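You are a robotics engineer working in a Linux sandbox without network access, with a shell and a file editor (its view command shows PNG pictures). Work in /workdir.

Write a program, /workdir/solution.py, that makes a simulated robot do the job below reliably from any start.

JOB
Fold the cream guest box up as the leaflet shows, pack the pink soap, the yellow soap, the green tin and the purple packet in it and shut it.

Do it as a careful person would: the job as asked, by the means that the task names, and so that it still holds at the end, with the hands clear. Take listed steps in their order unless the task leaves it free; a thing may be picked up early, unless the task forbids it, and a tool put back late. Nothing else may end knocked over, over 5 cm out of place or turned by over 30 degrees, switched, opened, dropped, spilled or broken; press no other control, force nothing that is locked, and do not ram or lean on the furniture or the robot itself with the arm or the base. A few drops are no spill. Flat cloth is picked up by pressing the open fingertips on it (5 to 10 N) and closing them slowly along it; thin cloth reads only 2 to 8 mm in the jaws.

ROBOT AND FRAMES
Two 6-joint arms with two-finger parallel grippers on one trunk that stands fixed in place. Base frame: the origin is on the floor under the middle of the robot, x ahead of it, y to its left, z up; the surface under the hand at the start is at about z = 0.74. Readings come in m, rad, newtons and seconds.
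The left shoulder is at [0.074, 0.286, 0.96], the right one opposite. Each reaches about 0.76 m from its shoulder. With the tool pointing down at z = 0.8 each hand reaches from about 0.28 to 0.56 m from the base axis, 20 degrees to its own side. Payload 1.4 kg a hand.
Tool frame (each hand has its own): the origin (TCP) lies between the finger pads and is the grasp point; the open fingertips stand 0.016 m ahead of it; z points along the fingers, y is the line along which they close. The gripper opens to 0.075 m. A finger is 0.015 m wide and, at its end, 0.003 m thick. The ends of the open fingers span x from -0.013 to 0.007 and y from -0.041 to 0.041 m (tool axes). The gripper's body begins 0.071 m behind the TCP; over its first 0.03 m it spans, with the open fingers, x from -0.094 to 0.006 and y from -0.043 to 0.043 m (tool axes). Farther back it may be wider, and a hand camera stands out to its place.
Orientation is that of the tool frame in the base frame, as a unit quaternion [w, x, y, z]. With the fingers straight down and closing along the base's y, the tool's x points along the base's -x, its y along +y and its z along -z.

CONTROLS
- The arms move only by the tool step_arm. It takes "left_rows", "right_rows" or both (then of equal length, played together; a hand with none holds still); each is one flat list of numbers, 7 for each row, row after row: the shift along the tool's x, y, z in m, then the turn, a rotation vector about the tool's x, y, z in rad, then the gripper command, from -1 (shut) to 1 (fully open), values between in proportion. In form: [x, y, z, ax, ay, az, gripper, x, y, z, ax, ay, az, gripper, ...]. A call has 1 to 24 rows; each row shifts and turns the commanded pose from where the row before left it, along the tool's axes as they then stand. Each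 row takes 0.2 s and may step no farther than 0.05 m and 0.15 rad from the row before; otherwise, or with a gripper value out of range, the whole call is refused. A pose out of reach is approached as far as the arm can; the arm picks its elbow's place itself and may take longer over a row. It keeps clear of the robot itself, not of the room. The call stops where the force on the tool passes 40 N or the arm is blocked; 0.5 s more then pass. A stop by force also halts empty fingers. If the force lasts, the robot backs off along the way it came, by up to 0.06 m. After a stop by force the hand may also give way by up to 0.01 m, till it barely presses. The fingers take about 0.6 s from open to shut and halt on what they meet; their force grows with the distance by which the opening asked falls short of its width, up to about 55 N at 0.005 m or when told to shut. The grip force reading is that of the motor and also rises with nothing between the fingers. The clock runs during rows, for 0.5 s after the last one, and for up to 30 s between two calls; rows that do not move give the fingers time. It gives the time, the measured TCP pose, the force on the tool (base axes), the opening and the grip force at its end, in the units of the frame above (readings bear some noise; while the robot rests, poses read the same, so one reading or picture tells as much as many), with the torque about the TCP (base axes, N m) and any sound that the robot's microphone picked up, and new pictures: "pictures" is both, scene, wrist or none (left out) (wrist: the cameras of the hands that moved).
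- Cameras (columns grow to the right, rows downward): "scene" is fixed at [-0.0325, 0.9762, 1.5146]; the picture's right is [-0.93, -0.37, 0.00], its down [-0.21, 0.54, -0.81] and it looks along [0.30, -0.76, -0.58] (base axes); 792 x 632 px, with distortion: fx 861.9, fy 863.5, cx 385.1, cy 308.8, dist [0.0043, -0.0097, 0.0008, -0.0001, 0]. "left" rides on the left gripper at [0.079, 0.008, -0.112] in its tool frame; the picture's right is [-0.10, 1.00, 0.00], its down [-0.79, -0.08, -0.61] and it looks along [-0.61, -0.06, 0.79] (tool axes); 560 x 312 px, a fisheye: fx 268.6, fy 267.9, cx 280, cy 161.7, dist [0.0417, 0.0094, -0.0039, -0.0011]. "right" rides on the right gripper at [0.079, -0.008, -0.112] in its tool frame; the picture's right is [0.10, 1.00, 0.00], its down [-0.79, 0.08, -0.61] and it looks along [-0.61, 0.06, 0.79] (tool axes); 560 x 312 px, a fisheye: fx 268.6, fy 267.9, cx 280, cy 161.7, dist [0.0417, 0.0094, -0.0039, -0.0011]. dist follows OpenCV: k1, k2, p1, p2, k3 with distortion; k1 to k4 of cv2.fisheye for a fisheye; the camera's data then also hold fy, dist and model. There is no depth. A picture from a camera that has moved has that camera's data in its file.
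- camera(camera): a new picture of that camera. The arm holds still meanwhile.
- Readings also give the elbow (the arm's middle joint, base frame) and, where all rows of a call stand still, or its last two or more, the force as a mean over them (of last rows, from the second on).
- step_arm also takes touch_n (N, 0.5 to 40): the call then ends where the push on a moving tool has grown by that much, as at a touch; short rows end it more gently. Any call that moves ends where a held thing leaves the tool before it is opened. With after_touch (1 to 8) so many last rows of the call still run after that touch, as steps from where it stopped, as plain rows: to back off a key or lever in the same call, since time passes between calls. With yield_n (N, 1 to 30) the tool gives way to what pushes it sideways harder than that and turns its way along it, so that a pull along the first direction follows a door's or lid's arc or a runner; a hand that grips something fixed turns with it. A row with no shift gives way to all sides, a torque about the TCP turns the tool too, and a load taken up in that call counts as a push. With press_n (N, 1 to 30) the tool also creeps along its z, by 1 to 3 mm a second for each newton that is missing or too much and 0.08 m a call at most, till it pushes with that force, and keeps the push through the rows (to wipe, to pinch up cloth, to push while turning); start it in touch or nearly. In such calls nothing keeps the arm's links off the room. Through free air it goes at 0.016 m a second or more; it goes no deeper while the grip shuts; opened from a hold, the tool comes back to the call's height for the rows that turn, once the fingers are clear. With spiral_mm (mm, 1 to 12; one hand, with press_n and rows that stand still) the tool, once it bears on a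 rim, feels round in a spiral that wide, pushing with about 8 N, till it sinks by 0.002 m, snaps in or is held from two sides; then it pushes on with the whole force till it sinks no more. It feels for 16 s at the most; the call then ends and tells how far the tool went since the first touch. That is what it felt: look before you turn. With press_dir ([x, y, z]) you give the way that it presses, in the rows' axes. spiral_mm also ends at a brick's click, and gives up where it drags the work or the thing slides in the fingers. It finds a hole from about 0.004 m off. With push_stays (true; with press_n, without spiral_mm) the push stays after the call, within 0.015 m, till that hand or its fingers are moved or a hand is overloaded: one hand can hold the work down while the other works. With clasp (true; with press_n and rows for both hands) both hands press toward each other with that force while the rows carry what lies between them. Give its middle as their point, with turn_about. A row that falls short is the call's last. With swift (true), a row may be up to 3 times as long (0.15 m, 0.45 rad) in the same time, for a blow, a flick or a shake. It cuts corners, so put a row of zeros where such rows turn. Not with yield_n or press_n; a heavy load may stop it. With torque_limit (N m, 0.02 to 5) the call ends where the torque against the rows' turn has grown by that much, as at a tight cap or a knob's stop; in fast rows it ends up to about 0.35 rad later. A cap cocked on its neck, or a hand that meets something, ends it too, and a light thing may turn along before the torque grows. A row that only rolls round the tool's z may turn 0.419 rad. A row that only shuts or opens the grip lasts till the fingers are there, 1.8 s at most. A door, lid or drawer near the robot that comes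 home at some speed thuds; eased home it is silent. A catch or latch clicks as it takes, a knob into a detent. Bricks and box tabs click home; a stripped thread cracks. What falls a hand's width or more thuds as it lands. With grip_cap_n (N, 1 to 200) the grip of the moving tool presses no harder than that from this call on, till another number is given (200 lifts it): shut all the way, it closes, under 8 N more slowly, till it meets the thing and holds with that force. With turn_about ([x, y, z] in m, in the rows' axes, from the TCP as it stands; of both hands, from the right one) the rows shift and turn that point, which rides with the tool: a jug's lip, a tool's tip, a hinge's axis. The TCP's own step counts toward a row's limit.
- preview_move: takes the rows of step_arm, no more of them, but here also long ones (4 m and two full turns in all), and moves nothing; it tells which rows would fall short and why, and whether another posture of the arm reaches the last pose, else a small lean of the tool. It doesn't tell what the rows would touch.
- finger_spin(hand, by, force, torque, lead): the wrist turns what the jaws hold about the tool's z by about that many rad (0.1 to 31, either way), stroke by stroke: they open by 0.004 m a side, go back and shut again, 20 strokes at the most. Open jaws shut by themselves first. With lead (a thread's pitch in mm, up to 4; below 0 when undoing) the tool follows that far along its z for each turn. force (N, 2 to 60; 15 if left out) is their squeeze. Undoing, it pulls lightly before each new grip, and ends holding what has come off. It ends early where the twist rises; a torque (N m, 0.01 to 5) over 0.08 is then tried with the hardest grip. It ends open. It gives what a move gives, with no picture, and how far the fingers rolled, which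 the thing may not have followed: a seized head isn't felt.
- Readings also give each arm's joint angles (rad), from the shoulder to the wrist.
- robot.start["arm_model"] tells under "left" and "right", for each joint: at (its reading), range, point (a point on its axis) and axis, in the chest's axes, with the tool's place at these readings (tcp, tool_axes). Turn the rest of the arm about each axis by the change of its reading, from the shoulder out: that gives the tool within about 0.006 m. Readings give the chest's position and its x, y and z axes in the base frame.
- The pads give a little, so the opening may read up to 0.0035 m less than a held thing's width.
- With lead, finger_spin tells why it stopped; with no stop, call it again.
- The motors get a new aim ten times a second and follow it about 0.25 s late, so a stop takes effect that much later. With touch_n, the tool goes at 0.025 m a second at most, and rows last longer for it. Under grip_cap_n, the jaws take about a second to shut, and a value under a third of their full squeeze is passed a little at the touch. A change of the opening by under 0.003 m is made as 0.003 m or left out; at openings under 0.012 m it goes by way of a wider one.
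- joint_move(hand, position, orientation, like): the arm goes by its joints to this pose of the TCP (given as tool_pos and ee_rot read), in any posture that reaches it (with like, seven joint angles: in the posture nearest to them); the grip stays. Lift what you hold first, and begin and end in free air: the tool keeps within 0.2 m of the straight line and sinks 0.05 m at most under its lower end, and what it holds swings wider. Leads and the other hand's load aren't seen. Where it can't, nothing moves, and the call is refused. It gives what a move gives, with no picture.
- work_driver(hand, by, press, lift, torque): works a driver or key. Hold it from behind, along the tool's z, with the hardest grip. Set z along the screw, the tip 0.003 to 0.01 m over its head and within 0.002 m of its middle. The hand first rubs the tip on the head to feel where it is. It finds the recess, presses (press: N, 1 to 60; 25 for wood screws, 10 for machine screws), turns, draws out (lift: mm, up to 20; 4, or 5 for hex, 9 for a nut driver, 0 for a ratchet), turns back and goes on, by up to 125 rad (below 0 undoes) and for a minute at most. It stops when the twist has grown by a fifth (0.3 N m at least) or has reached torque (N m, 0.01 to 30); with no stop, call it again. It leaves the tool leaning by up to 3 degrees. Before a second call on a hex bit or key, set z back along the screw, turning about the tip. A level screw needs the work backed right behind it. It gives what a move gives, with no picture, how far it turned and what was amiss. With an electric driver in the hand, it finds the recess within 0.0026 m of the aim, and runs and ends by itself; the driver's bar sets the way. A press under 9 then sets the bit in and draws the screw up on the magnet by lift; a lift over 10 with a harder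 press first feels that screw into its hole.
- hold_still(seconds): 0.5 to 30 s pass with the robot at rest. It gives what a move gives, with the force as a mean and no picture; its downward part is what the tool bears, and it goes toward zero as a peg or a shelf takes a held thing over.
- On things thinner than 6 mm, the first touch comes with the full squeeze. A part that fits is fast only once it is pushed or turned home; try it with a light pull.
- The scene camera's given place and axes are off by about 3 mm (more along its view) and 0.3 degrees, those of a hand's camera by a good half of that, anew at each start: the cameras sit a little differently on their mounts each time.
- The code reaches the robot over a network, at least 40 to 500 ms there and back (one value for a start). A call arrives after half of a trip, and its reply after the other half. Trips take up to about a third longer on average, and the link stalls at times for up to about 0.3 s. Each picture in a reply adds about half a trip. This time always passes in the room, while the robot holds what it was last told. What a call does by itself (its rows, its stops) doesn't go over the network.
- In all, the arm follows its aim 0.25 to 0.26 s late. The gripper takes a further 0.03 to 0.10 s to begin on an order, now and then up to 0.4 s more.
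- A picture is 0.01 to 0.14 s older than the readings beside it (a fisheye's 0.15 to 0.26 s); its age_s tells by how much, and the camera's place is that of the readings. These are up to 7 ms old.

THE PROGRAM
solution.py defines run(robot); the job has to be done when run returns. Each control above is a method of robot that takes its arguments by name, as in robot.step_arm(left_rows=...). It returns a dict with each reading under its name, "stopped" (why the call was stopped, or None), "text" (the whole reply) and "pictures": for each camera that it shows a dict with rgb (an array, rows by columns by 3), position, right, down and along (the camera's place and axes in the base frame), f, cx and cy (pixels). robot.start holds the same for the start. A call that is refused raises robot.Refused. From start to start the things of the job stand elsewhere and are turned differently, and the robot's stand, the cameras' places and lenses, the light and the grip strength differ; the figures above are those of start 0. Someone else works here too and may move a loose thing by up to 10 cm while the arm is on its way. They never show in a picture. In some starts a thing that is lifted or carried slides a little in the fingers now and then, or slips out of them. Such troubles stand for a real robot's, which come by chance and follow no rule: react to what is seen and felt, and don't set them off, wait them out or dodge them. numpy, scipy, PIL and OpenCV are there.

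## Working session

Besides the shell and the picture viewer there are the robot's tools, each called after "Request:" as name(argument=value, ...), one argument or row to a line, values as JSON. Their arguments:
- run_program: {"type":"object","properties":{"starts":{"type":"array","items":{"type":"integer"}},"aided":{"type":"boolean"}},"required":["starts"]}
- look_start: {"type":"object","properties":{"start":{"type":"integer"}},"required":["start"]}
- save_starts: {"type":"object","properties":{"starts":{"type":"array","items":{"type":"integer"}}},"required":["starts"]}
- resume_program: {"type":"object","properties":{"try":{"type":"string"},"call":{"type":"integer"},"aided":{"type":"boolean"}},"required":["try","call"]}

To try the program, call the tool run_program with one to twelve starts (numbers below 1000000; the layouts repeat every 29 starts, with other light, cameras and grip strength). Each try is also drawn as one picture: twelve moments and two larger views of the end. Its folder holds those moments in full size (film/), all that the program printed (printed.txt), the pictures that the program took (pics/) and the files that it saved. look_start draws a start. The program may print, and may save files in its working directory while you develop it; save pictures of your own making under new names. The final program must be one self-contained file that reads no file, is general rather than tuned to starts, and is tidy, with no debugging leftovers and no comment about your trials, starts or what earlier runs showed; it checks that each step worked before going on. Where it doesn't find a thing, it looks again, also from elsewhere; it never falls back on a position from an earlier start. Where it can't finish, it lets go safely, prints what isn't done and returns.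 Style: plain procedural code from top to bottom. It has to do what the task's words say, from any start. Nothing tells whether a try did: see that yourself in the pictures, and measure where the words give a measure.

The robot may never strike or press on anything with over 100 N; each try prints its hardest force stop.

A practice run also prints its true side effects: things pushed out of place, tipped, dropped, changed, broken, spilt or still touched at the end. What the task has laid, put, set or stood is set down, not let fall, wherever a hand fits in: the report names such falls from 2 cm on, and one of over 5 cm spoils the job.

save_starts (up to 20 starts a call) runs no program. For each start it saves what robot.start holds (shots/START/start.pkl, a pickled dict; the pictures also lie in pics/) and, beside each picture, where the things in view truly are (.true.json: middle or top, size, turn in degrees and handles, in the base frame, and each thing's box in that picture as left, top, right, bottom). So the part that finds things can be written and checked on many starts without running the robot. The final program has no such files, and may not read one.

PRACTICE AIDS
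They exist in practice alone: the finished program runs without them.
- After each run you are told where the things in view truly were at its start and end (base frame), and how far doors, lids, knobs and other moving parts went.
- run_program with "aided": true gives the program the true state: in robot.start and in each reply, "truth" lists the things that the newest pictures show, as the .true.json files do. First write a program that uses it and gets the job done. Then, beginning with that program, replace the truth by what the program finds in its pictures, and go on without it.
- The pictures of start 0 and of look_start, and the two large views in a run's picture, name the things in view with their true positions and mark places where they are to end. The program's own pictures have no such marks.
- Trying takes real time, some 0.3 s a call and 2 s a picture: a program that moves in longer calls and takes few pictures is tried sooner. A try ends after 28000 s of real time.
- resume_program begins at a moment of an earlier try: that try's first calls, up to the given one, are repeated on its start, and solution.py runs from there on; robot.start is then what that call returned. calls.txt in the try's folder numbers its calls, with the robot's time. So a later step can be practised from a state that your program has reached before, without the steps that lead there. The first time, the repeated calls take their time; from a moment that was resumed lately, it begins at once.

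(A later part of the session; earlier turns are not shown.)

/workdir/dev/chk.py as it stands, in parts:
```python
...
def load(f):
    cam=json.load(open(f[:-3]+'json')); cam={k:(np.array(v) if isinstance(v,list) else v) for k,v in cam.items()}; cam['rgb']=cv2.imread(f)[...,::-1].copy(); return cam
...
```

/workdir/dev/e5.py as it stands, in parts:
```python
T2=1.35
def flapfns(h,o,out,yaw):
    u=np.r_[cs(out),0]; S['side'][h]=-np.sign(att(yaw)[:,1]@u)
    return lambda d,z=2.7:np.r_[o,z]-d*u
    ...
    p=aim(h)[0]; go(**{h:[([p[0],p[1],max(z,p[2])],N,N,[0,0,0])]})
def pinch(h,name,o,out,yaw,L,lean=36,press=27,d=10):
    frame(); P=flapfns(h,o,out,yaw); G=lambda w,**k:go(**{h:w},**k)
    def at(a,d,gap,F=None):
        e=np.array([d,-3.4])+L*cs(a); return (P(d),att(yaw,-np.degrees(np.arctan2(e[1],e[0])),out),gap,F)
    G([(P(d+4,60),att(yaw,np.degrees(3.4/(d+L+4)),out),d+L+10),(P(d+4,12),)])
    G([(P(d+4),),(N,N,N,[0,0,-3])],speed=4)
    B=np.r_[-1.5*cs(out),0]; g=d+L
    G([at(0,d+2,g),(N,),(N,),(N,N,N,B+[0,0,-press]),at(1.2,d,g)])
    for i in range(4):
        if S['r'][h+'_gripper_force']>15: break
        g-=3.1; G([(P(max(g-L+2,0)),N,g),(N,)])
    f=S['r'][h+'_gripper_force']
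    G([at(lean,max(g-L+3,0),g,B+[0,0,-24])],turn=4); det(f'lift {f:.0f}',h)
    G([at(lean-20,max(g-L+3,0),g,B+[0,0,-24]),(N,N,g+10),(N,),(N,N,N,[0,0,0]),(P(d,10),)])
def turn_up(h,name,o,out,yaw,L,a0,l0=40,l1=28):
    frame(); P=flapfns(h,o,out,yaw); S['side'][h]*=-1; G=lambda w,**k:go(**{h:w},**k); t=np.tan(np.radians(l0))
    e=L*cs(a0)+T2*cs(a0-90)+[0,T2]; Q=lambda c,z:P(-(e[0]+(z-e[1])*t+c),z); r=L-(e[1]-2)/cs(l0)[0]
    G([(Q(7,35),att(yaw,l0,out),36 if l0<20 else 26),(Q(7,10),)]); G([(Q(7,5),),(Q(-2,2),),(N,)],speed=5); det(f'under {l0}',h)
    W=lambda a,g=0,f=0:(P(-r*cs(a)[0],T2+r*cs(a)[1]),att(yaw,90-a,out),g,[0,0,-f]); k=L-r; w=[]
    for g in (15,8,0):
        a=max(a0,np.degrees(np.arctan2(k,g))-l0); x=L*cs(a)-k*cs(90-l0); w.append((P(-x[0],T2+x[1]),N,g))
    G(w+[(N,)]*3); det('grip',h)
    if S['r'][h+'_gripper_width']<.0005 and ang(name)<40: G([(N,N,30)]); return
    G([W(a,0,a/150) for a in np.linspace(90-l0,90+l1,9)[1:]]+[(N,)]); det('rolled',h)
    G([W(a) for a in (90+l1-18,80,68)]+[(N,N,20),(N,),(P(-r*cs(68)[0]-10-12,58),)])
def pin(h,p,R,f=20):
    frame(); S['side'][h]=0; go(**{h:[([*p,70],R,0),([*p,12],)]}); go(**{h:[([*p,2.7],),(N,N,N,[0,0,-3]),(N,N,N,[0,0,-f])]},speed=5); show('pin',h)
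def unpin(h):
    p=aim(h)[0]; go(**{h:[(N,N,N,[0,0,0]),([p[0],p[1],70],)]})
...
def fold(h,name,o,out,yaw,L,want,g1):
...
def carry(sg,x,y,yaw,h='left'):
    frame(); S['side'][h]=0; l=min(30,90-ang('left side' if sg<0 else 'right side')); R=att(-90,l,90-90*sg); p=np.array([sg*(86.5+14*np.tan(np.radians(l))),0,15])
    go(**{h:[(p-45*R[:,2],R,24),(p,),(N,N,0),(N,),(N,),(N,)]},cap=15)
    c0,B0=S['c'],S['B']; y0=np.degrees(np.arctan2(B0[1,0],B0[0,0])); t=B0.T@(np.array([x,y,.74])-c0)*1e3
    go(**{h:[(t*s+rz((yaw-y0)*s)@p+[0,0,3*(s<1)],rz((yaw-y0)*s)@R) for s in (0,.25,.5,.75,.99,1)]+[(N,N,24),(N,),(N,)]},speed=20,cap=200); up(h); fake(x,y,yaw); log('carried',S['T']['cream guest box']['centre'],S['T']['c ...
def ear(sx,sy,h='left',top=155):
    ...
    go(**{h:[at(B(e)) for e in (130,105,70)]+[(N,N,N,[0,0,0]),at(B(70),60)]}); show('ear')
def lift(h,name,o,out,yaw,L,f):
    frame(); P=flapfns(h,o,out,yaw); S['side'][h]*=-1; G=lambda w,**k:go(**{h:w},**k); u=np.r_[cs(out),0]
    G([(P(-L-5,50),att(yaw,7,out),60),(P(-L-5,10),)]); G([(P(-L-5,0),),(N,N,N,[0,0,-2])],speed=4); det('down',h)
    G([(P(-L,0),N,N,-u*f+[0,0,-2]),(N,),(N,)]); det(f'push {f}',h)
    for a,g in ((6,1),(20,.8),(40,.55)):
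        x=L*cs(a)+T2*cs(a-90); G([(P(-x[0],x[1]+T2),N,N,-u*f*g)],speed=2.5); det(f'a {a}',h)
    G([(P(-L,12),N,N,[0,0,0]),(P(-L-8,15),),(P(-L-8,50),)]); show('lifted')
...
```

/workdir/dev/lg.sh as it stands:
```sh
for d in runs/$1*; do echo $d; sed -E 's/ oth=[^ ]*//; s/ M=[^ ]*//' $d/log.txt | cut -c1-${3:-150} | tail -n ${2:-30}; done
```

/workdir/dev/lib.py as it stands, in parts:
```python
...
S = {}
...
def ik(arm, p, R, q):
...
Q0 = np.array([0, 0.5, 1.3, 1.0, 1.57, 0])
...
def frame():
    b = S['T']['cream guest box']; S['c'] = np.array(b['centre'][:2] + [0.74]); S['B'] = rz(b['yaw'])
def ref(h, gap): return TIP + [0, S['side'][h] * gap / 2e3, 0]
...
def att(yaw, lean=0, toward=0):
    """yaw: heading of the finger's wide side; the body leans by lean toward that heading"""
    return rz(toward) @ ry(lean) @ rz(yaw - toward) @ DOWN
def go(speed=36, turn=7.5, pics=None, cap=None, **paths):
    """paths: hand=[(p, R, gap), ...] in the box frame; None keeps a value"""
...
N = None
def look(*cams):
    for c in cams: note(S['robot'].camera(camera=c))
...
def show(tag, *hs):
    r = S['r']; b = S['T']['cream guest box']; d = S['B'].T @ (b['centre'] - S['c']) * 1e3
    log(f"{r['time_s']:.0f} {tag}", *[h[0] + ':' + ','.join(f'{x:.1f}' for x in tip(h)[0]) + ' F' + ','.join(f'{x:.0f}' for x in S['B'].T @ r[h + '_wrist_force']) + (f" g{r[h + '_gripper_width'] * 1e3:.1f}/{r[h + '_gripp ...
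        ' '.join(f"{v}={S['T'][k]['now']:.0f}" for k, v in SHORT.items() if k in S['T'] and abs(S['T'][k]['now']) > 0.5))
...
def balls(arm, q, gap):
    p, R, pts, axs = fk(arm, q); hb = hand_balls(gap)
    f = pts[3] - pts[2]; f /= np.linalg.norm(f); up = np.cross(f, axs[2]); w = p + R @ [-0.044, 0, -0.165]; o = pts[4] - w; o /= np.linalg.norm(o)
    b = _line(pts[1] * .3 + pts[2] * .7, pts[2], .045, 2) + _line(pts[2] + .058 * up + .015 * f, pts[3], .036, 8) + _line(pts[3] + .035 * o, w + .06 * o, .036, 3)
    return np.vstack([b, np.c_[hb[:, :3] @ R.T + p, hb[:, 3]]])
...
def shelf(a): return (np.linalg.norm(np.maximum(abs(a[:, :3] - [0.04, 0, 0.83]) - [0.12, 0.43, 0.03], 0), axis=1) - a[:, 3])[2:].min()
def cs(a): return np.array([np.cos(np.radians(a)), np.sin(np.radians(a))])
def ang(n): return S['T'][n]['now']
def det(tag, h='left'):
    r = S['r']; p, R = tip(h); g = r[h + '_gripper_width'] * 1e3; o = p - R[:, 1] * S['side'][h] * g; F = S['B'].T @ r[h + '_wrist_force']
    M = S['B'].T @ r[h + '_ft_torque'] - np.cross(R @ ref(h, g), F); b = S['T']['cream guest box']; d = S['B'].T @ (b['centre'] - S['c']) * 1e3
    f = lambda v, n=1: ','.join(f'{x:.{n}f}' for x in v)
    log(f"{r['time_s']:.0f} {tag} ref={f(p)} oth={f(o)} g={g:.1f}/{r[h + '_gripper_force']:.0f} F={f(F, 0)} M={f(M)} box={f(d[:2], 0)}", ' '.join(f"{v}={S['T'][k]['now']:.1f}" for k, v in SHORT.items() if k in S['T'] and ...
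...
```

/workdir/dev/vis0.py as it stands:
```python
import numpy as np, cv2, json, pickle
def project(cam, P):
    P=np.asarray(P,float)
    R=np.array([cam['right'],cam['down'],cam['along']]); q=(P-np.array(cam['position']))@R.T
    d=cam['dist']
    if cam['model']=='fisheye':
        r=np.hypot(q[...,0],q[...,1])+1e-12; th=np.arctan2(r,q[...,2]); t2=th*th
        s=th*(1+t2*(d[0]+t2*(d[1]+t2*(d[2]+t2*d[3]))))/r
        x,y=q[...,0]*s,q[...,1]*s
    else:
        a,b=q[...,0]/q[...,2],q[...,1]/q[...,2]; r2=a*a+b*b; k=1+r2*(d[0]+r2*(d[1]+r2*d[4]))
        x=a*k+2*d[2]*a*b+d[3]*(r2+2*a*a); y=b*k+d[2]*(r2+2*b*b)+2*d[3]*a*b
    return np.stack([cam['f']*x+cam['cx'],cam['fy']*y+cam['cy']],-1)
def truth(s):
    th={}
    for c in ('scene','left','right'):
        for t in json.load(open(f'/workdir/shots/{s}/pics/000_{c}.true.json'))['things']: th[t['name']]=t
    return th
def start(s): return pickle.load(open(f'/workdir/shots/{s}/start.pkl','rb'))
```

Request:
run_program(
  starts=[0,7],
  aided=true,
)

```text
start 0: the program ran to its end; ended at 89 s after 46 calls; force stops 0; side effects: none; picture: runs/033_start0/film.png
truly, at the start (base frame, m): cream guest box middle [0.377, 0.099, 0.741], turned -10.0 degrees; pink soap middle [0.31, -0.202, 0.756], turned -114.0 degrees; cream guest box inside top [0.377, 0.101, 0.743], turned -10.0 degrees; yellow soap middle [0.277, -0.279, 0.756], turned -114.0 degrees; green tin middle [0.38, -0.232, 0.755], turned -114.0 degrees; purple packet middle [0.346, -0.309, 0.756], turned -114.0 degrees; cream guest box left front ear middle [0.257, 0.032, 0.741], turned to -0.0 degrees (shut 90.0, open 0.0); cream guest box left side middle [0.272, 0.118, 0.741], turned to 0.0 degrees (shut 90.0, open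 0.0); cream guest box front wall middle [0.362, 0.014, 0.741], turned to -0.0 degrees (shut 90.0, open 0.0); cream guest box wall top middle [0.358, -0.008, 0.741], turned to -0.0 degrees (shut 90.0, open 0.0); cream guest box inner wall middle [0.354, -0.03, 0.741], turned to 0.0 degrees (shut 90.0, open 0.0); cherry wood tray middle [0.328, -0.256, 0.746], turned -114.0 degrees; cream guest box left back ear middle [0.287, 0.202, 0.741], turned to 0.0 degrees (shut 90.0, open 0.0); cream guest box back wall middle [0.392, 0.184, 0.741], turned to -0.0 degrees (shut 90.0, open 0.0); cream guest box right front ear middle [0.466, -0.005, 0.741], turned to -0.0 degrees (shut 90.0, open 0.0); cream guest box right side middle [0.481, 0.081, 0.741], turned to 0.0 degrees (shut 90.0, open 0.0)
truly, at the end (base frame, m): cream guest box middle [0.368, 0.1, 0.742], turned -6.0 degrees; pink soap middle [0.31, -0.202, 0.756], turned -114.0 degrees; cream guest box inside top [0.368, 0.102, 0.743], turned -6.0 degrees; yellow soap middle [0.277, -0.279, 0.756], turned -114.0 degrees; green tin middle [0.38, -0.232, 0.755], turned -114.0 degrees; purple packet middle [0.346, -0.309, 0.756], turned -114.0 degrees; cream guest box right side middle [0.474, 0.089, 0.742], turned to -0.0 degrees (shut 90.0, open 0.0); cream guest box front wall middle [0.359, 0.015, 0.742], turned to 0.0 degrees (shut 90.0, open 0.0); cream guest box right back ear middle [0.483, 0.174, 0.742], turned to -0.0 degrees (shut 90.0, open 0.0); cream guest box wall top middle [0.357, -0.008, 0.742], turned to -0.0 degrees (shut 90.0, open 0.0); cream guest box inner wall middle [0.354, -0.03, 0.742], turned to -0.0 degrees (shut 90.0, open 0.0); cream guest box right front ear middle [0.464, 0.002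, 0.742], turned to 0.0 degrees (shut 90.0, open 0.0); cream guest box left front ear middle [0.254, 0.025, 0.742], turned to 0.0 degrees (shut 90.0, open 0.0); cream guest box back wall middle [0.378, 0.186, 0.742], turned to -0.1 degrees (shut 90.0, open 0.0); cream guest box left side middle [0.263, 0.112, 0.742], turned to 0.9 degrees (shut 90.0, open 0.0); cream guest box right lid wing middle [0.482, 0.259, 0.742], turned to 0.0 degrees (shut 90.0, open 0.0)
truly, parts that move: cream guest box left front ear turns from 90 (shut) to 0 (open) degrees: -0 at the start, -0 to -0 on the way, 0 at the end; cream guest box left side turns from 90 (shut) to 0 (open) degrees: 0 at the start, 0 to 6 on the way, 0.9 at the end; cream guest box front wall turns from 90 (shut) to 0 (open) degrees: -0 at the start, -0 to -0 on the way, 0 at the end; cream guest box wall top turns from 90 (shut) to 0 (open) degrees: -0 at the start, -0 to -0 on the way, -0 at the end; cream guest box inner wall turns from 90 (shut) to 0 (open) degrees: 0 at the start, 0 to 0 on the way, -0 at the end; cream guest box left back ear turns from 90 (shut) to 0 (open) degrees: 0 at the start, 0 to 0 on the way, 0 at the end; cream guest box back wall turns from 90 (shut) to 0 (open) degrees: -0 at the start, -0.1 to -0 on the way, -0.1 at the end; cream guest box right front ear turns from 90 (shut) to 0 (open) degrees: -0 at the start, -0 to -0 on the way, 0 at the end

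start 7: the program ran to its end; ended at 76 s after 46 calls; force stops 0; side effects: none; picture: runs/033_start7/film.png
truly, at the start (base frame, m): cream guest box middle [0.403, 0.089, 0.741], turned 25.0 degrees; pink soap middle [0.398, -0.178, 0.756], turned -123.0 degrees; cream guest box inside top [0.403, 0.091, 0.743], turned 25.0 degrees; yellow soap middle [0.352, -0.249, 0.756], turned -123.0 degrees; green tin middle [0.462, -0.219, 0.755], turned -123.0 degrees; purple packet middle [0.416, -0.29, 0.756], turned -123.0 degrees; cream guest box left side middle [0.307, 0.045, 0.741], turned to 0.0 degrees (shut 90.0, open 0.0); cream guest box left back ear middle [0.272, 0.123, 0.741], turned to 0.0 degrees (shut 90.0, open 0.0); cherry wood tray middle [0.407, -0.234, 0.746], turned -123.0 degrees; cream guest box back wall middle [0.368, 0.168, 0.741], turned to -0.0 degrees (shut 90.0, open 0.0); cream guest box left front ear middle [0.344, -0.034, 0.741], turned to -0.0 degrees (shut 90.0, open 0.0); cream guest box front wall middle [0.439, 0.011, 0.741], turned to -0.0 degrees (shut 90.0, open 0.0); cream guest box wall top middle [0.449, -0.01, 0.741], turned to -0.0 degrees (shut 90.0, open 0.0); cream guest box left lid wing middle [0.245, 0.203, 0.741], turned to 0.0 degrees (shut 90.0, open 0.0); cream guest box inner wall middle [0.458, -0.03, 0.741], turned to 0.0 degrees (shut 90.0, open 0.0); cream guest box lid middle [0.334, 0.241, 0.741], turned to 0.0 degrees (shut 90.0, open 0.0)
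truly, at the end (base frame, m): cream guest box middle [0.397, 0.083, 0.742], turned 30.0 degrees; pink soap middle [0.398, -0.178, 0.756], turned -123.0 degrees; cream guest box inside top [0.397, 0.084, 0.743], turned 30.0 degrees; yellow soap middle [0.352, -0.249, 0.756], turned -123.0 degrees; green tin middle [0.462, -0.219, 0.755], turned -123.0 degrees; purple packet middle [0.416, -0.29, 0.756], turned -123.0 degrees; cream guest box right side middle [0.489, 0.136, 0.742], turned to 0.1 degrees (shut 90.0, open 0.0); cream guest box front wall middle [0.441, 0.008, 0.742], turned to -0.0 degrees (shut 90.0, open 0.0); cream guest box right back ear middle [0.446, 0.21, 0.742], turned to 0.1 degrees (shut 90.0, open 0.0); cream guest box wall top middle [0.452, -0.011, 0.742], turned to -0.0 degrees (shut 90.0, open 0.0); cream guest box inner wall middle [0.464, -0.031, 0.742], turned to -0.0 degrees (shut 90.0, open 0.0); cream guest box right front ear middle [0.533, 0.061, 0.742], turned to -0.0 degrees (shut 90.0, open 0.0); cream guest box left front ear middle [0.35, -0.046, 0.742], turned to 0.0 degrees (shut 90.0, open 0.0); cream guest box left side middle [0.306, 0.029, 0.742], turned to 0.2 degrees (shut 90.0, open 0.0); cream guest box back wall middle [0.354, 0.157, 0.742], turned to -0.0 degrees (shut 90.0, open 0.0); cream guest box right lid wing middle [0.395, 0.278, 0.742], turned to 0.0 degrees (shut 90.0, open 0.0)
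truly, parts that move: cream guest box left side turns from 90 (shut) to 0 (open) degrees: 0 at the start, 0 to 4.2 on the way, 0.2 at the end; cream guest box left back ear turns from 90 (shut) to 0 (open) degrees: 0 at the start, 0 to 0 on the way, 0 at the end; cream guest box back wall turns from 90 (shut) to 0 (open) degrees: -0 at the start, -0 to -0 on the way, -0 at the end; cream guest box left front ear turns from 90 (shut) to 0 (open) degrees: -0 at the start, -0 to -0 on the way, 0 at the end; cream guest box front wall turns from 90 (shut) to 0 (open) degrees: -0 at the start, -0 to -0 on the way, -0 at the end; cream guest box wall top turns from 90 (shut) to 0 (open) degrees: -0 at the start, -0 to -0 on the way, -0 at the end; cream guest box left lid wing turns from 90 (shut) to 0 (open) degrees: 0 at the start, 0 to 0 on the way, 0 at the end; cream guest box inner wall turns from 90 (shut) to 0 (open) degrees: 0 at the start, 0 to 0 on the way, -0 at the end
```

```bash
cd /workdir; sh dev/lg.sh 033 36 100 | grep -v -e "a 20" -e down
```

```text
runs/033_start0
16 push 4 ref=-125.0,46.7,-0.2 g=61.0/2 F=-3,1,2 box=-0,1 
18 a 6 ref=-124.9,46.9,2.5 g=61.0/2 F=-5,-1,-2 box=-0,1 LS=4.1
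21 a 40 ref=-98.4,42.8,28.5 g=60.5/0 F=-1,1,0 box=-0,1 
23 lifted 
28 push 7 ref=-123.6,48.1,-0.1 g=61.2/3 F=-9,2,0 box=1,0 
30 a 6 ref=-123.2,48.8,2.9 g=61.2/3 F=-6,1,-2 box=2,0 LS=5.0
34 a 40 ref=-84.9,38.6,32.8 g=60.5/0 F=-3,2,-0 box=2,0 
36 lifted 
41 push 10 ref=-118.7,50.4,1.7 g=61.4/4 F=-9,3,1 box=6,0 LS=1.3
42 a 6 ref=-117.3,51.2,4.4 g=61.4/4 F=-8,2,-2 box=7,0 LS=6.0
46 a 40 ref=-70.3,36.2,36.3 g=60.5/0 F=-0,0,-1 box=7,0 
48 lifted box [7 0 1] -13.0 0 
54 push 4 ref=125.4,46.1,1.2 g=61.0/2 F=5,0,1 box=0,0 
56 a 6 ref=125.4,46.4,3.1 g=61.0/2 F=10,-2,-2 box=0,0 RS=2.3
60 a 40 ref=97.3,49.5,20.1 g=60.5/0 F=4,-0,-1 box=0,0 
61 lifted 
66 push 7 ref=124.4,45.7,1.3 g=61.2/3 F=5,1,1 box=-1,-0 
68 a 6 ref=120.9,48.0,2.8 g=61.2/3 F=5,1,-2 box=-3,0 RS=2.6
72 a 40 ref=84.8,50.2,19.8 g=60.5/0 F=2,0,-0 box=-4,0 
74 lifted box [-4  0  1] -12.0 0 
79 push 10 ref=118.8,49.1,1.1 g=61.4/4 F=5,2,2 box=-4,0 
80 a 6 ref=109.0,55.8,3.3 g=61.4/4 F=12,1,-2 box=-12,-1 RS=1.9
84 a 40 ref=71.3,52.5,18.4 g=60.5/0 F=6,-2,-1 box=-12,-1 
86 lifted box [-12  -1   1] -6.0 0 
runs/033_start7
13 push 4 ref=-123.7,48.8,-0.4 g=60.8/2 F=-5,1,2 box=0,0 
14 a 6 ref=-123.5,49.0,1.7 g=60.8/2 F=-4,-2,-2 box=1,-0 LS=2.7
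18 a 40 ref=-105.7,45.2,26.4 g=60.2/0 F=-1,-1,0 box=1,-0 
19 lifted 
23 push 7 ref=-123.7,49.4,-0.3 g=60.8/3 F=-7,2,1 box=0,1 LS=0.6
24 a 6 ref=-120.8,51.6,2.4 g=60.8/3 F=-3,-0,-2 box=2,0 LS=4.0
28 a 40 ref=-96.2,43.4,27.4 g=60.2/0 F=-2,2,0 box=3,1 
29 lifted box [3 1 1] 23.0 0 
34 push 10 ref=-117.5,53.7,0.2 g=60.8/4 F=-6,2,1 box=5,-2 
35 a 6 ref=-112.8,56.4,3.0 g=60.8/3 F=-6,1,-3 box=8,-2 LS=4.2
39 a 40 ref=-87.4,39.2,29.2 g=60.2/0 F=-0,1,-0 box=9,-3 
40 lifted box [ 9 -3  1] 19.0 0 
46 push 4 ref=123.8,46.4,0.8 g=60.5/2 F=3,1,0 box=0,0 
47 a 6 ref=123.9,46.8,2.8 g=60.5/2 F=5,-1,-1 box=0,0 RS=2.7
51 a 40 ref=97.8,51.8,19.2 g=60.2/0 F=-1,-0,-0 box=0,0 
52 lifted 
57 push 7 ref=123.5,47.4,0.8 g=60.8/3 F=6,-1,0 box=0,0 
58 a 6 ref=120.0,49.9,1.9 g=60.8/3 F=8,0,-1 box=-3,0 RS=1.5
61 a 40 ref=88.6,55.9,20.7 g=60.2/0 F=2,-0,-0 box=-3,0 
63 lifted box [-3  0  1] 21.0 0 
67 push 10 ref=115.5,52.0,1.0 g=60.8/4 F=9,-1,2 box=-6,-1 
68 a 6 ref=101.1,63.4,1.9 g=60.8/4 F=3,4,0 box=-14,-2 RS=1.2
72 a 40 ref=76.7,58.0,19.5 g=60.2/0 F=1,-1,-1 box=-15,-3 
74 lifted box [-15  -3   1] 30.0 0 
```

```bash
cd /workdir
python3 - <<'E'
s=open('dev/e5.py').read()
s=s[:s.index('def lift')]+'''def lift(h,name,o,out,yaw,L,f,l):
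    frame(); P=flapfns(h,o,out,yaw); S['side'][h]*=-1; G=lambda w,**k:go(**{h:w},**k); u=np.r_[cs(out),0]
    G([(P(-L-4,50),att(yaw,l,out),60),(P(-L-4,10),)]); G([(P(-L-4,0),),(N,N,N,[0,0,-2])],speed=4); det('down',h)
    G([(P(-L,0),N,N,-u*f+[0,0,-3]),(N,),(N,)]); det(f'push {f}',h)
    for a in (4,7,10,13,16,19,22,26,30):
        x=L*cs(a)+T2*cs(a-90); G([(P(-x[0],x[1]+T2),N,N,-u*f)],speed=2.5); det(f'a {a}',h)
        if a>10 and ang(name)<3: break
    G([(P(-L,12),N,N,[0,0,0]),(P(-L-8,15),),(P(-L-8,50),)]); show('lifted')
def main(robot):
    ls=('left','left side',[-86.5,45],180,-90,39.3); rs=('left','right side',[86.5,40],0,-90,39.3)
    go(left=[([0,120,120],)]); pin('right',[5,-45],att(-25,46,-110),24)
    lift(*ls,7,25); lift(*rs,7,7)
    unpin('right')
'''
open('dev/e5.py','w').write(s)
E
cat dev/lib.py dev/e5.py > solution.py; for s in 7; do timeout 100 python3 dev/dry.py $s | cut -c1-150 | tail -4; done
```

```text
calls 30 time 46
```

Request:
run_program(
  starts=[7],
  aided=true,
)

```text
start 7: the program ran to its end; ended at 38 s after 25 calls; force stops 0; side effects: none; picture: runs/034_start7/film.png
truly, at the start (base frame, m): cream guest box middle [0.403, 0.089, 0.741], turned 25.0 degrees; pink soap middle [0.398, -0.178, 0.756], turned -123.0 degrees; cream guest box inside top [0.403, 0.091, 0.743], turned 25.0 degrees; yellow soap middle [0.352, -0.249, 0.756], turned -123.0 degrees; green tin middle [0.462, -0.219, 0.755], turned -123.0 degrees; purple packet middle [0.416, -0.29, 0.756], turned -123.0 degrees; cream guest box left side middle [0.307, 0.045, 0.741], turned to 0.0 degrees (shut 90.0, open 0.0); cream guest box left back ear middle [0.272, 0.123, 0.741], turned to 0.0 degrees (shut 90.0, open 0.0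); cherry wood tray middle [0.407, -0.234, 0.746], turned -123.0 degrees; cream guest box back wall middle [0.368, 0.168, 0.741], turned to -0.0 degrees (shut 90.0, open 0.0); cream guest box left front ear middle [0.344, -0.034, 0.741], turned to -0.0 degrees (shut 90.0, open 0.0); cream guest box front wall middle [0.439, 0.011, 0.741], turned to -0.0 degrees (shut 90.0, open 0.0); cream guest box wall top middle [0.449, -0.01, 0.741], turned to -0.0 degrees (shut 90.0, open 0.0); cream guest box left lid wing middle [0.245, 0.203, 0.741], turned to 0.0 degrees (shut 90.0, open 0.0); cream guest box inner wall middle [0.458, -0.03, 0.741], turned to 0.0 degrees (shut 90.0, open 0.0); cream guest box lid middle [0.334, 0.241, 0.741], turned to 0.0 degrees (shut 90.0, open 0.0)
truly, at the end (base frame, m): cream guest box middle [0.4, 0.088, 0.742], turned 25.0 degrees; pink soap middle [0.398, -0.178, 0.756], turned -123.0 degrees; cream guest box inside top [0.399, 0.089, 0.743], turned 25.0 degrees; yellow soap middle [0.352, -0.249, 0.756], turned -123.0 degrees; green tin middle [0.462, -0.219, 0.755], turned -123.0 degrees; purple packet middle [0.416, -0.29, 0.756], turned -123.0 degrees; cream guest box right side middle [0.496, 0.132, 0.742], turned to 0.0 degrees (shut 90.0, open 0.0); cream guest box right back ear middle [0.461, 0.21, 0.742], turned to 0.0 degrees (shut 90.0, open 0.0); cream guest box front wall middle [0.436, 0.009, 0.742], turned to 0.0 degrees (shut 90.0, open 0.0); cream guest box wall top middle [0.445, -0.011, 0.742], turned to -0.0 degrees (shut 90.0, open 0.0); cream guest box inner wall middle [0.455, -0.032, 0.742], turned to -0.0 degrees (shut 90.0, open 0.0); cream guest box right front ear middle [0.533, 0.053, 0.742], turned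 to -0.0 degrees (shut 90.0, open 0.0); cream guest box back wall middle [0.364, 0.166, 0.742], turned to 0.1 degrees (shut 90.0, open 0.0); cream guest box left front ear middle [0.34, -0.036, 0.742], turned to 0.0 degrees (shut 90.0, open 0.0); cream guest box right lid wing middle [0.417, 0.282, 0.742], turned to -0.0 degrees (shut 90.0, open 0.0); cream guest box left side middle [0.303, 0.044, 0.742], turned to 0.2 degrees (shut 90.0, open 0.0)
truly, parts that move: cream guest box left side turns from 90 (shut) to 0 (open) degrees: 0 at the start, 0 to 0.8 on the way, 0.2 at the end; cream guest box left back ear turns from 90 (shut) to 0 (open) degrees: 0 at the start, 0 to 0 on the way, 0 at the end; cream guest box back wall turns from 90 (shut) to 0 (open) degrees: -0 at the start, -0 to 0.1 on the way, 0.1 at the end; cream guest box left front ear turns from 90 (shut) to 0 (open) degrees: -0 at the start, -0 to -0 on the way, 0 at the end; cream guest box front wall turns from 90 (shut) to 0 (open) degrees: -0 at the start, -0 to -0 on the way, 0 at the end; cream guest box wall top turns from 90 (shut) to 0 (open) degrees: -0 at the start, -0 to -0 on the way, -0 at the end; cream guest box left lid wing turns from 90 (shut) to 0 (open) degrees: 0 at the start, 0 to 0 on the way, 0 at the end; cream guest box inner wall turns from 90 (shut) to 0 (open) degrees: 0 at the start, 0 to 0 on the way, -0 at the end
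```

```bash
cd /workdir; sh dev/lg.sh 034 36 100
```

```text
runs/034_start7
7 pin r:1.2,-44.5,2.5 F1,-3,25 
12 down ref=-132.0,46.2,0.6 g=61.3/0 F=1,-0,4 box=0,0 
14 push 7 ref=-124.1,44.9,1.0 g=61.6/2 F=-7,1,4 box=0,0 
15 a 4 ref=-122.8,46.2,2.1 g=59.1/2 F=-6,-1,-1 box=0,1 LS=0.8
16 a 7 ref=-100.6,48.3,12.7 g=58.8/0 F=1,0,-0 box=0,1 
17 a 10 ref=-96.0,45.9,15.7 g=58.8/0 F=-1,-3,-1 box=0,1 
18 a 13 ref=-95.9,44.7,18.2 g=58.8/0 F=-0,-0,-1 box=0,1 
20 lifted 
24 down ref=129.3,41.2,0.2 g=58.8/0 F=-4,4,3 box=0,0 
25 push 7 ref=123.3,39.1,0.8 g=59.4/3 F=8,-0,3 box=0,0 
26 a 4 ref=123.0,39.2,0.5 g=59.4/4 F=5,3,0 box=0,0 
27 a 7 ref=123.0,39.1,1.6 g=59.4/4 F=6,1,-1 box=0,0 RS=1.1
28 a 10 ref=123.2,39.3,2.9 g=59.4/3 F=8,-0,-1 box=0,0 RS=3.0
29 a 13 ref=123.1,39.3,4.5 g=59.4/4 F=7,-1,-2 box=0,0 RS=4.6
30 a 16 ref=122.5,39.8,5.6 g=59.4/3 F=3,2,-1 box=0,0 RS=7.5
31 a 19 ref=122.2,39.7,6.6 g=59.4/4 F=8,-1,-2 box=0,0 RS=8.3
32 a 22 ref=122.0,39.9,8.1 g=59.4/3 F=8,-1,-3 box=0,0 RS=9.9
33 a 26 ref=121.0,40.4,9.5 g=59.4/4 F=8,0,-3 box=-1,0 RS=12.1
34 a 30 ref=71.2,51.0,15.0 g=58.8/0 F=1,0,-1 box=-1,-1 
35 lifted 
```

```bash
cd /workdir
python3 - <<'E'
s=open('dev/e5.py').read()
a=s.index('def pinch'); b=s.index('def turn_up')
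s=s[:a]+'''def most(h,p,yaw,out,sg,top):
    q=ik(S['true'][h],S['c']+S['B']@p/1e3,S['B']@att(yaw),Q0+[0,0,0,0,0,np.radians(yaw)*.7])[0]; best=0
    for l in range(0,top+1,2):
        R=S['B']@att(yaw,sg*l,out); q,m=ik(S['true'][h],S['c']+S['B']@p/1e3-R@ref(h,30),R,q)
        if m<.06 or shelf(balls(S['true'][h],q,30))<.012: break
        best=l
    return best
def pinch(h,name,o,out,yaw,L,press=26,d=4.5):
    frame(); P=flapfns(h,o,out,yaw); G=lambda w,**k:go(**{h:w},**k); g=L+d; lean=most(h,P(d),yaw,out,-1,34)
    R=lambda g,l=0:att(yaw,np.degrees(2.3/g)-l,out); B=np.r_[-1.2*cs(out),0]
    G([(P(d+5,55),R(g+10),g+10),(P(d+5,11),)])
    G([(P(d+5),),(N,N,N,[0,0,-4]),(N,),(P(d+2),R(g+4),g+4),(P(d),R(g),g,B+[0,0,-4]),(N,),(N,),(N,N,N,B+[0,0,-press]),(N,)],speed=4); f0=S['r'][h+'_gripper_force']
    ok=G([(N,N,g-4),(N,),(N,)]); det(f'tight {f0:.0f}',h)
    if ok and G([(N,R(g,lean+3),N,B+[0,0,-24])],turn=4):
        det(f'lift {lean}',h); G([(N,R(g,lean-17))])
    G([(N,N,g+8),(N,),(N,N,N,[0,0,0]),(P(d,30),)])
'''+s[b:]
s=s.replace("def turn_up(h,name,o,out,yaw,L,a0,l0=40,l1=28):\n    frame(); P=flapfns(h,o,out,yaw); S['side'][h]*=-1; G=lambda w,**k:go(**{h:w},**k); t=","def turn_up(h,name,o,out,yaw,L,a0):\n    frame(); P=flapfns(h,o,out,yaw); S['side'][h]*=-1; G=lambda w,**k:go(**{h:w},**k); l0=most(h,P(-L-14,25),yaw,out,1,36); l1=most(h,P(15,25),yaw,out,-1,30); t=").replace("G([(Q(7,35),att","G([(Q(7,e[1]+14),att")
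s=s[:s.index('def lift')]+'''def main(robot):
    fold('left','left side',[-86.5,0],180,-90,39.3,80,13); carry(-1,.375,.15,0)
    fold('left','right side',[86.5,0],0,-90,39.3,80,13)
    ear(1,-1); ear(-1,-1); go(left=[([0,0,70],att(0))]); ear(-1,1,135); ear(1,1,50); look('scene')
'''
a=s.index('def ear'); b=s.index('def main')
s=s[:a]+'''def ear(sx,sy,al=98,h='left',top=148):
    frame(); H=np.array([86.5*sx,63*sy]); M=np.array([-sx,sy]); A=H+M*(57 if sy<0 else 52)*cs(al)[::-1]; yaw=90*sy
    S['side'][h]=np.sign(att(yaw)[0,1]*-sx); o=-5-38*cs(min(90,ang('left side' if sx<0 else 'right side')))[0]
    def at(b,z=2.7,F=N):
        v=H+M*b-A; out=np.degrees(np.arctan2(v[1],v[0])); n=np.linalg.norm(v); l=np.degrees(np.arctan2(12,n))
        return ([*A,z],att(out+90*sx*sy,-l,out),np.hypot(n,12),F)
    go(**{h:[at([o,15],55),at([o,15],12)]}); go(**{h:[at([o,15]),(N,N,N,[0,0,-3]),(N,N,N,[0,0,-15])]},speed=4)
    B=lambda e:22*cs(e)[::-1]+T2*cs(e-90)[::-1]+7*(e>al)*cs(al)[::-1]
    go(**{h:[at([0,18])]+[at(B(e)) for e in (20,40,60,80,95,110,125,140,top)]+[(N,)]}); det('ear',h)
    go(**{h:[at(B(e)) for e in (130,105,65)]+[(N,N,N,[0,0,0]),at(B(65),55)]}); show('ear')
'''+s[b:]
open('dev/e5.py','w').write(s)
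E
cat dev/lib.py dev/e5.py > solution.py; sed -i 's/^    ang=.*/    SEQ=iter([0,15,58,95]*20); ang=lambda n:86 if sys._getframe(1).f_code.co_name!="fold" else next(SEQ)/' dev/dry.py; for s in 0 7; do timeout 100 python3 dev/dry.py $s | cut -c1-150 | tail -6; done
```

```text
LIMIT left [98.1  0.  30.1] -9 [ 22.  78.  28.  98.  81. -73.]
LIMIT left [98.1  0.  30.1] -9 [ 22.  77.  28.  98.  81. -72.]
LIMIT left [98.1  0.  30.1] -9 [ 22.  77.  28.  98.  81. -72.]
LIMIT left [120.1   0.   58. ] -9 [ 21.  74.  28. 101.  82. -73.]
q [array([ -5.,  29., 113.,  25.,  68.,  35.]), array([-0.,  4., 96., 80., 90., -1.])] apart 477
calls 54 time 131
LIMIT left [46.7 96.4  2.7] -1.59 [ -5. 141. -89. 121.  75.  36.]
LIMIT left [46.7 96.4  2.7] -1.62 [ -5. 137. -91. 119.  68.  38.]
LIMIT left [46.7 96.4 55. ] -1.59 [ -5. 126. -88. 127.  68.  38.]
call 54 arms,shelfL,shelfR,tableL,tableR [388.4  21.  178.  -15.  251. ] [array([46.7, 96.4, 55. ]), array([ -50.7, -374. ,  195.1])]
q [array([ -5.,  28., 115.,  23.,  68.,  38.]), array([14., 11., 99., 70., 90., 14.])] apart 388
calls 54 time 134
```

```bash
cd /workdir && ls dev runs | tail -80
```

```text
dev:
ana.py
ana2.py
ana3.py
ana4.py
base.py
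chk.py
dry.py
e1.py
e2.py
e3.py
e4.py
e5.py
e6.py
fitcal.py
kin.py
lg.sh
lib.py
mont.py
reach.py
vis0.py

runs:
003_start0
004_start0
004_start26
004_start6
004_start7
005_start0
006_start6
007_start6
008_start6
009_start6
010_start6
011_start6
012_start26
013_start0
013_start6
014_start0
015_start0
016_start26
017_start26
018_start26
019_start0
020_start0
021_start0
021_start7
022_start0
023_start0
024_start0
024_start7
025_start0
025_start7
026_start0
026_start7
027_start0
027_start7
028_start0
029_start0
030_start0
030_start7
031_start0
031_start7
032_start6
032_start7
033_start0
033_start7
034_start7
```

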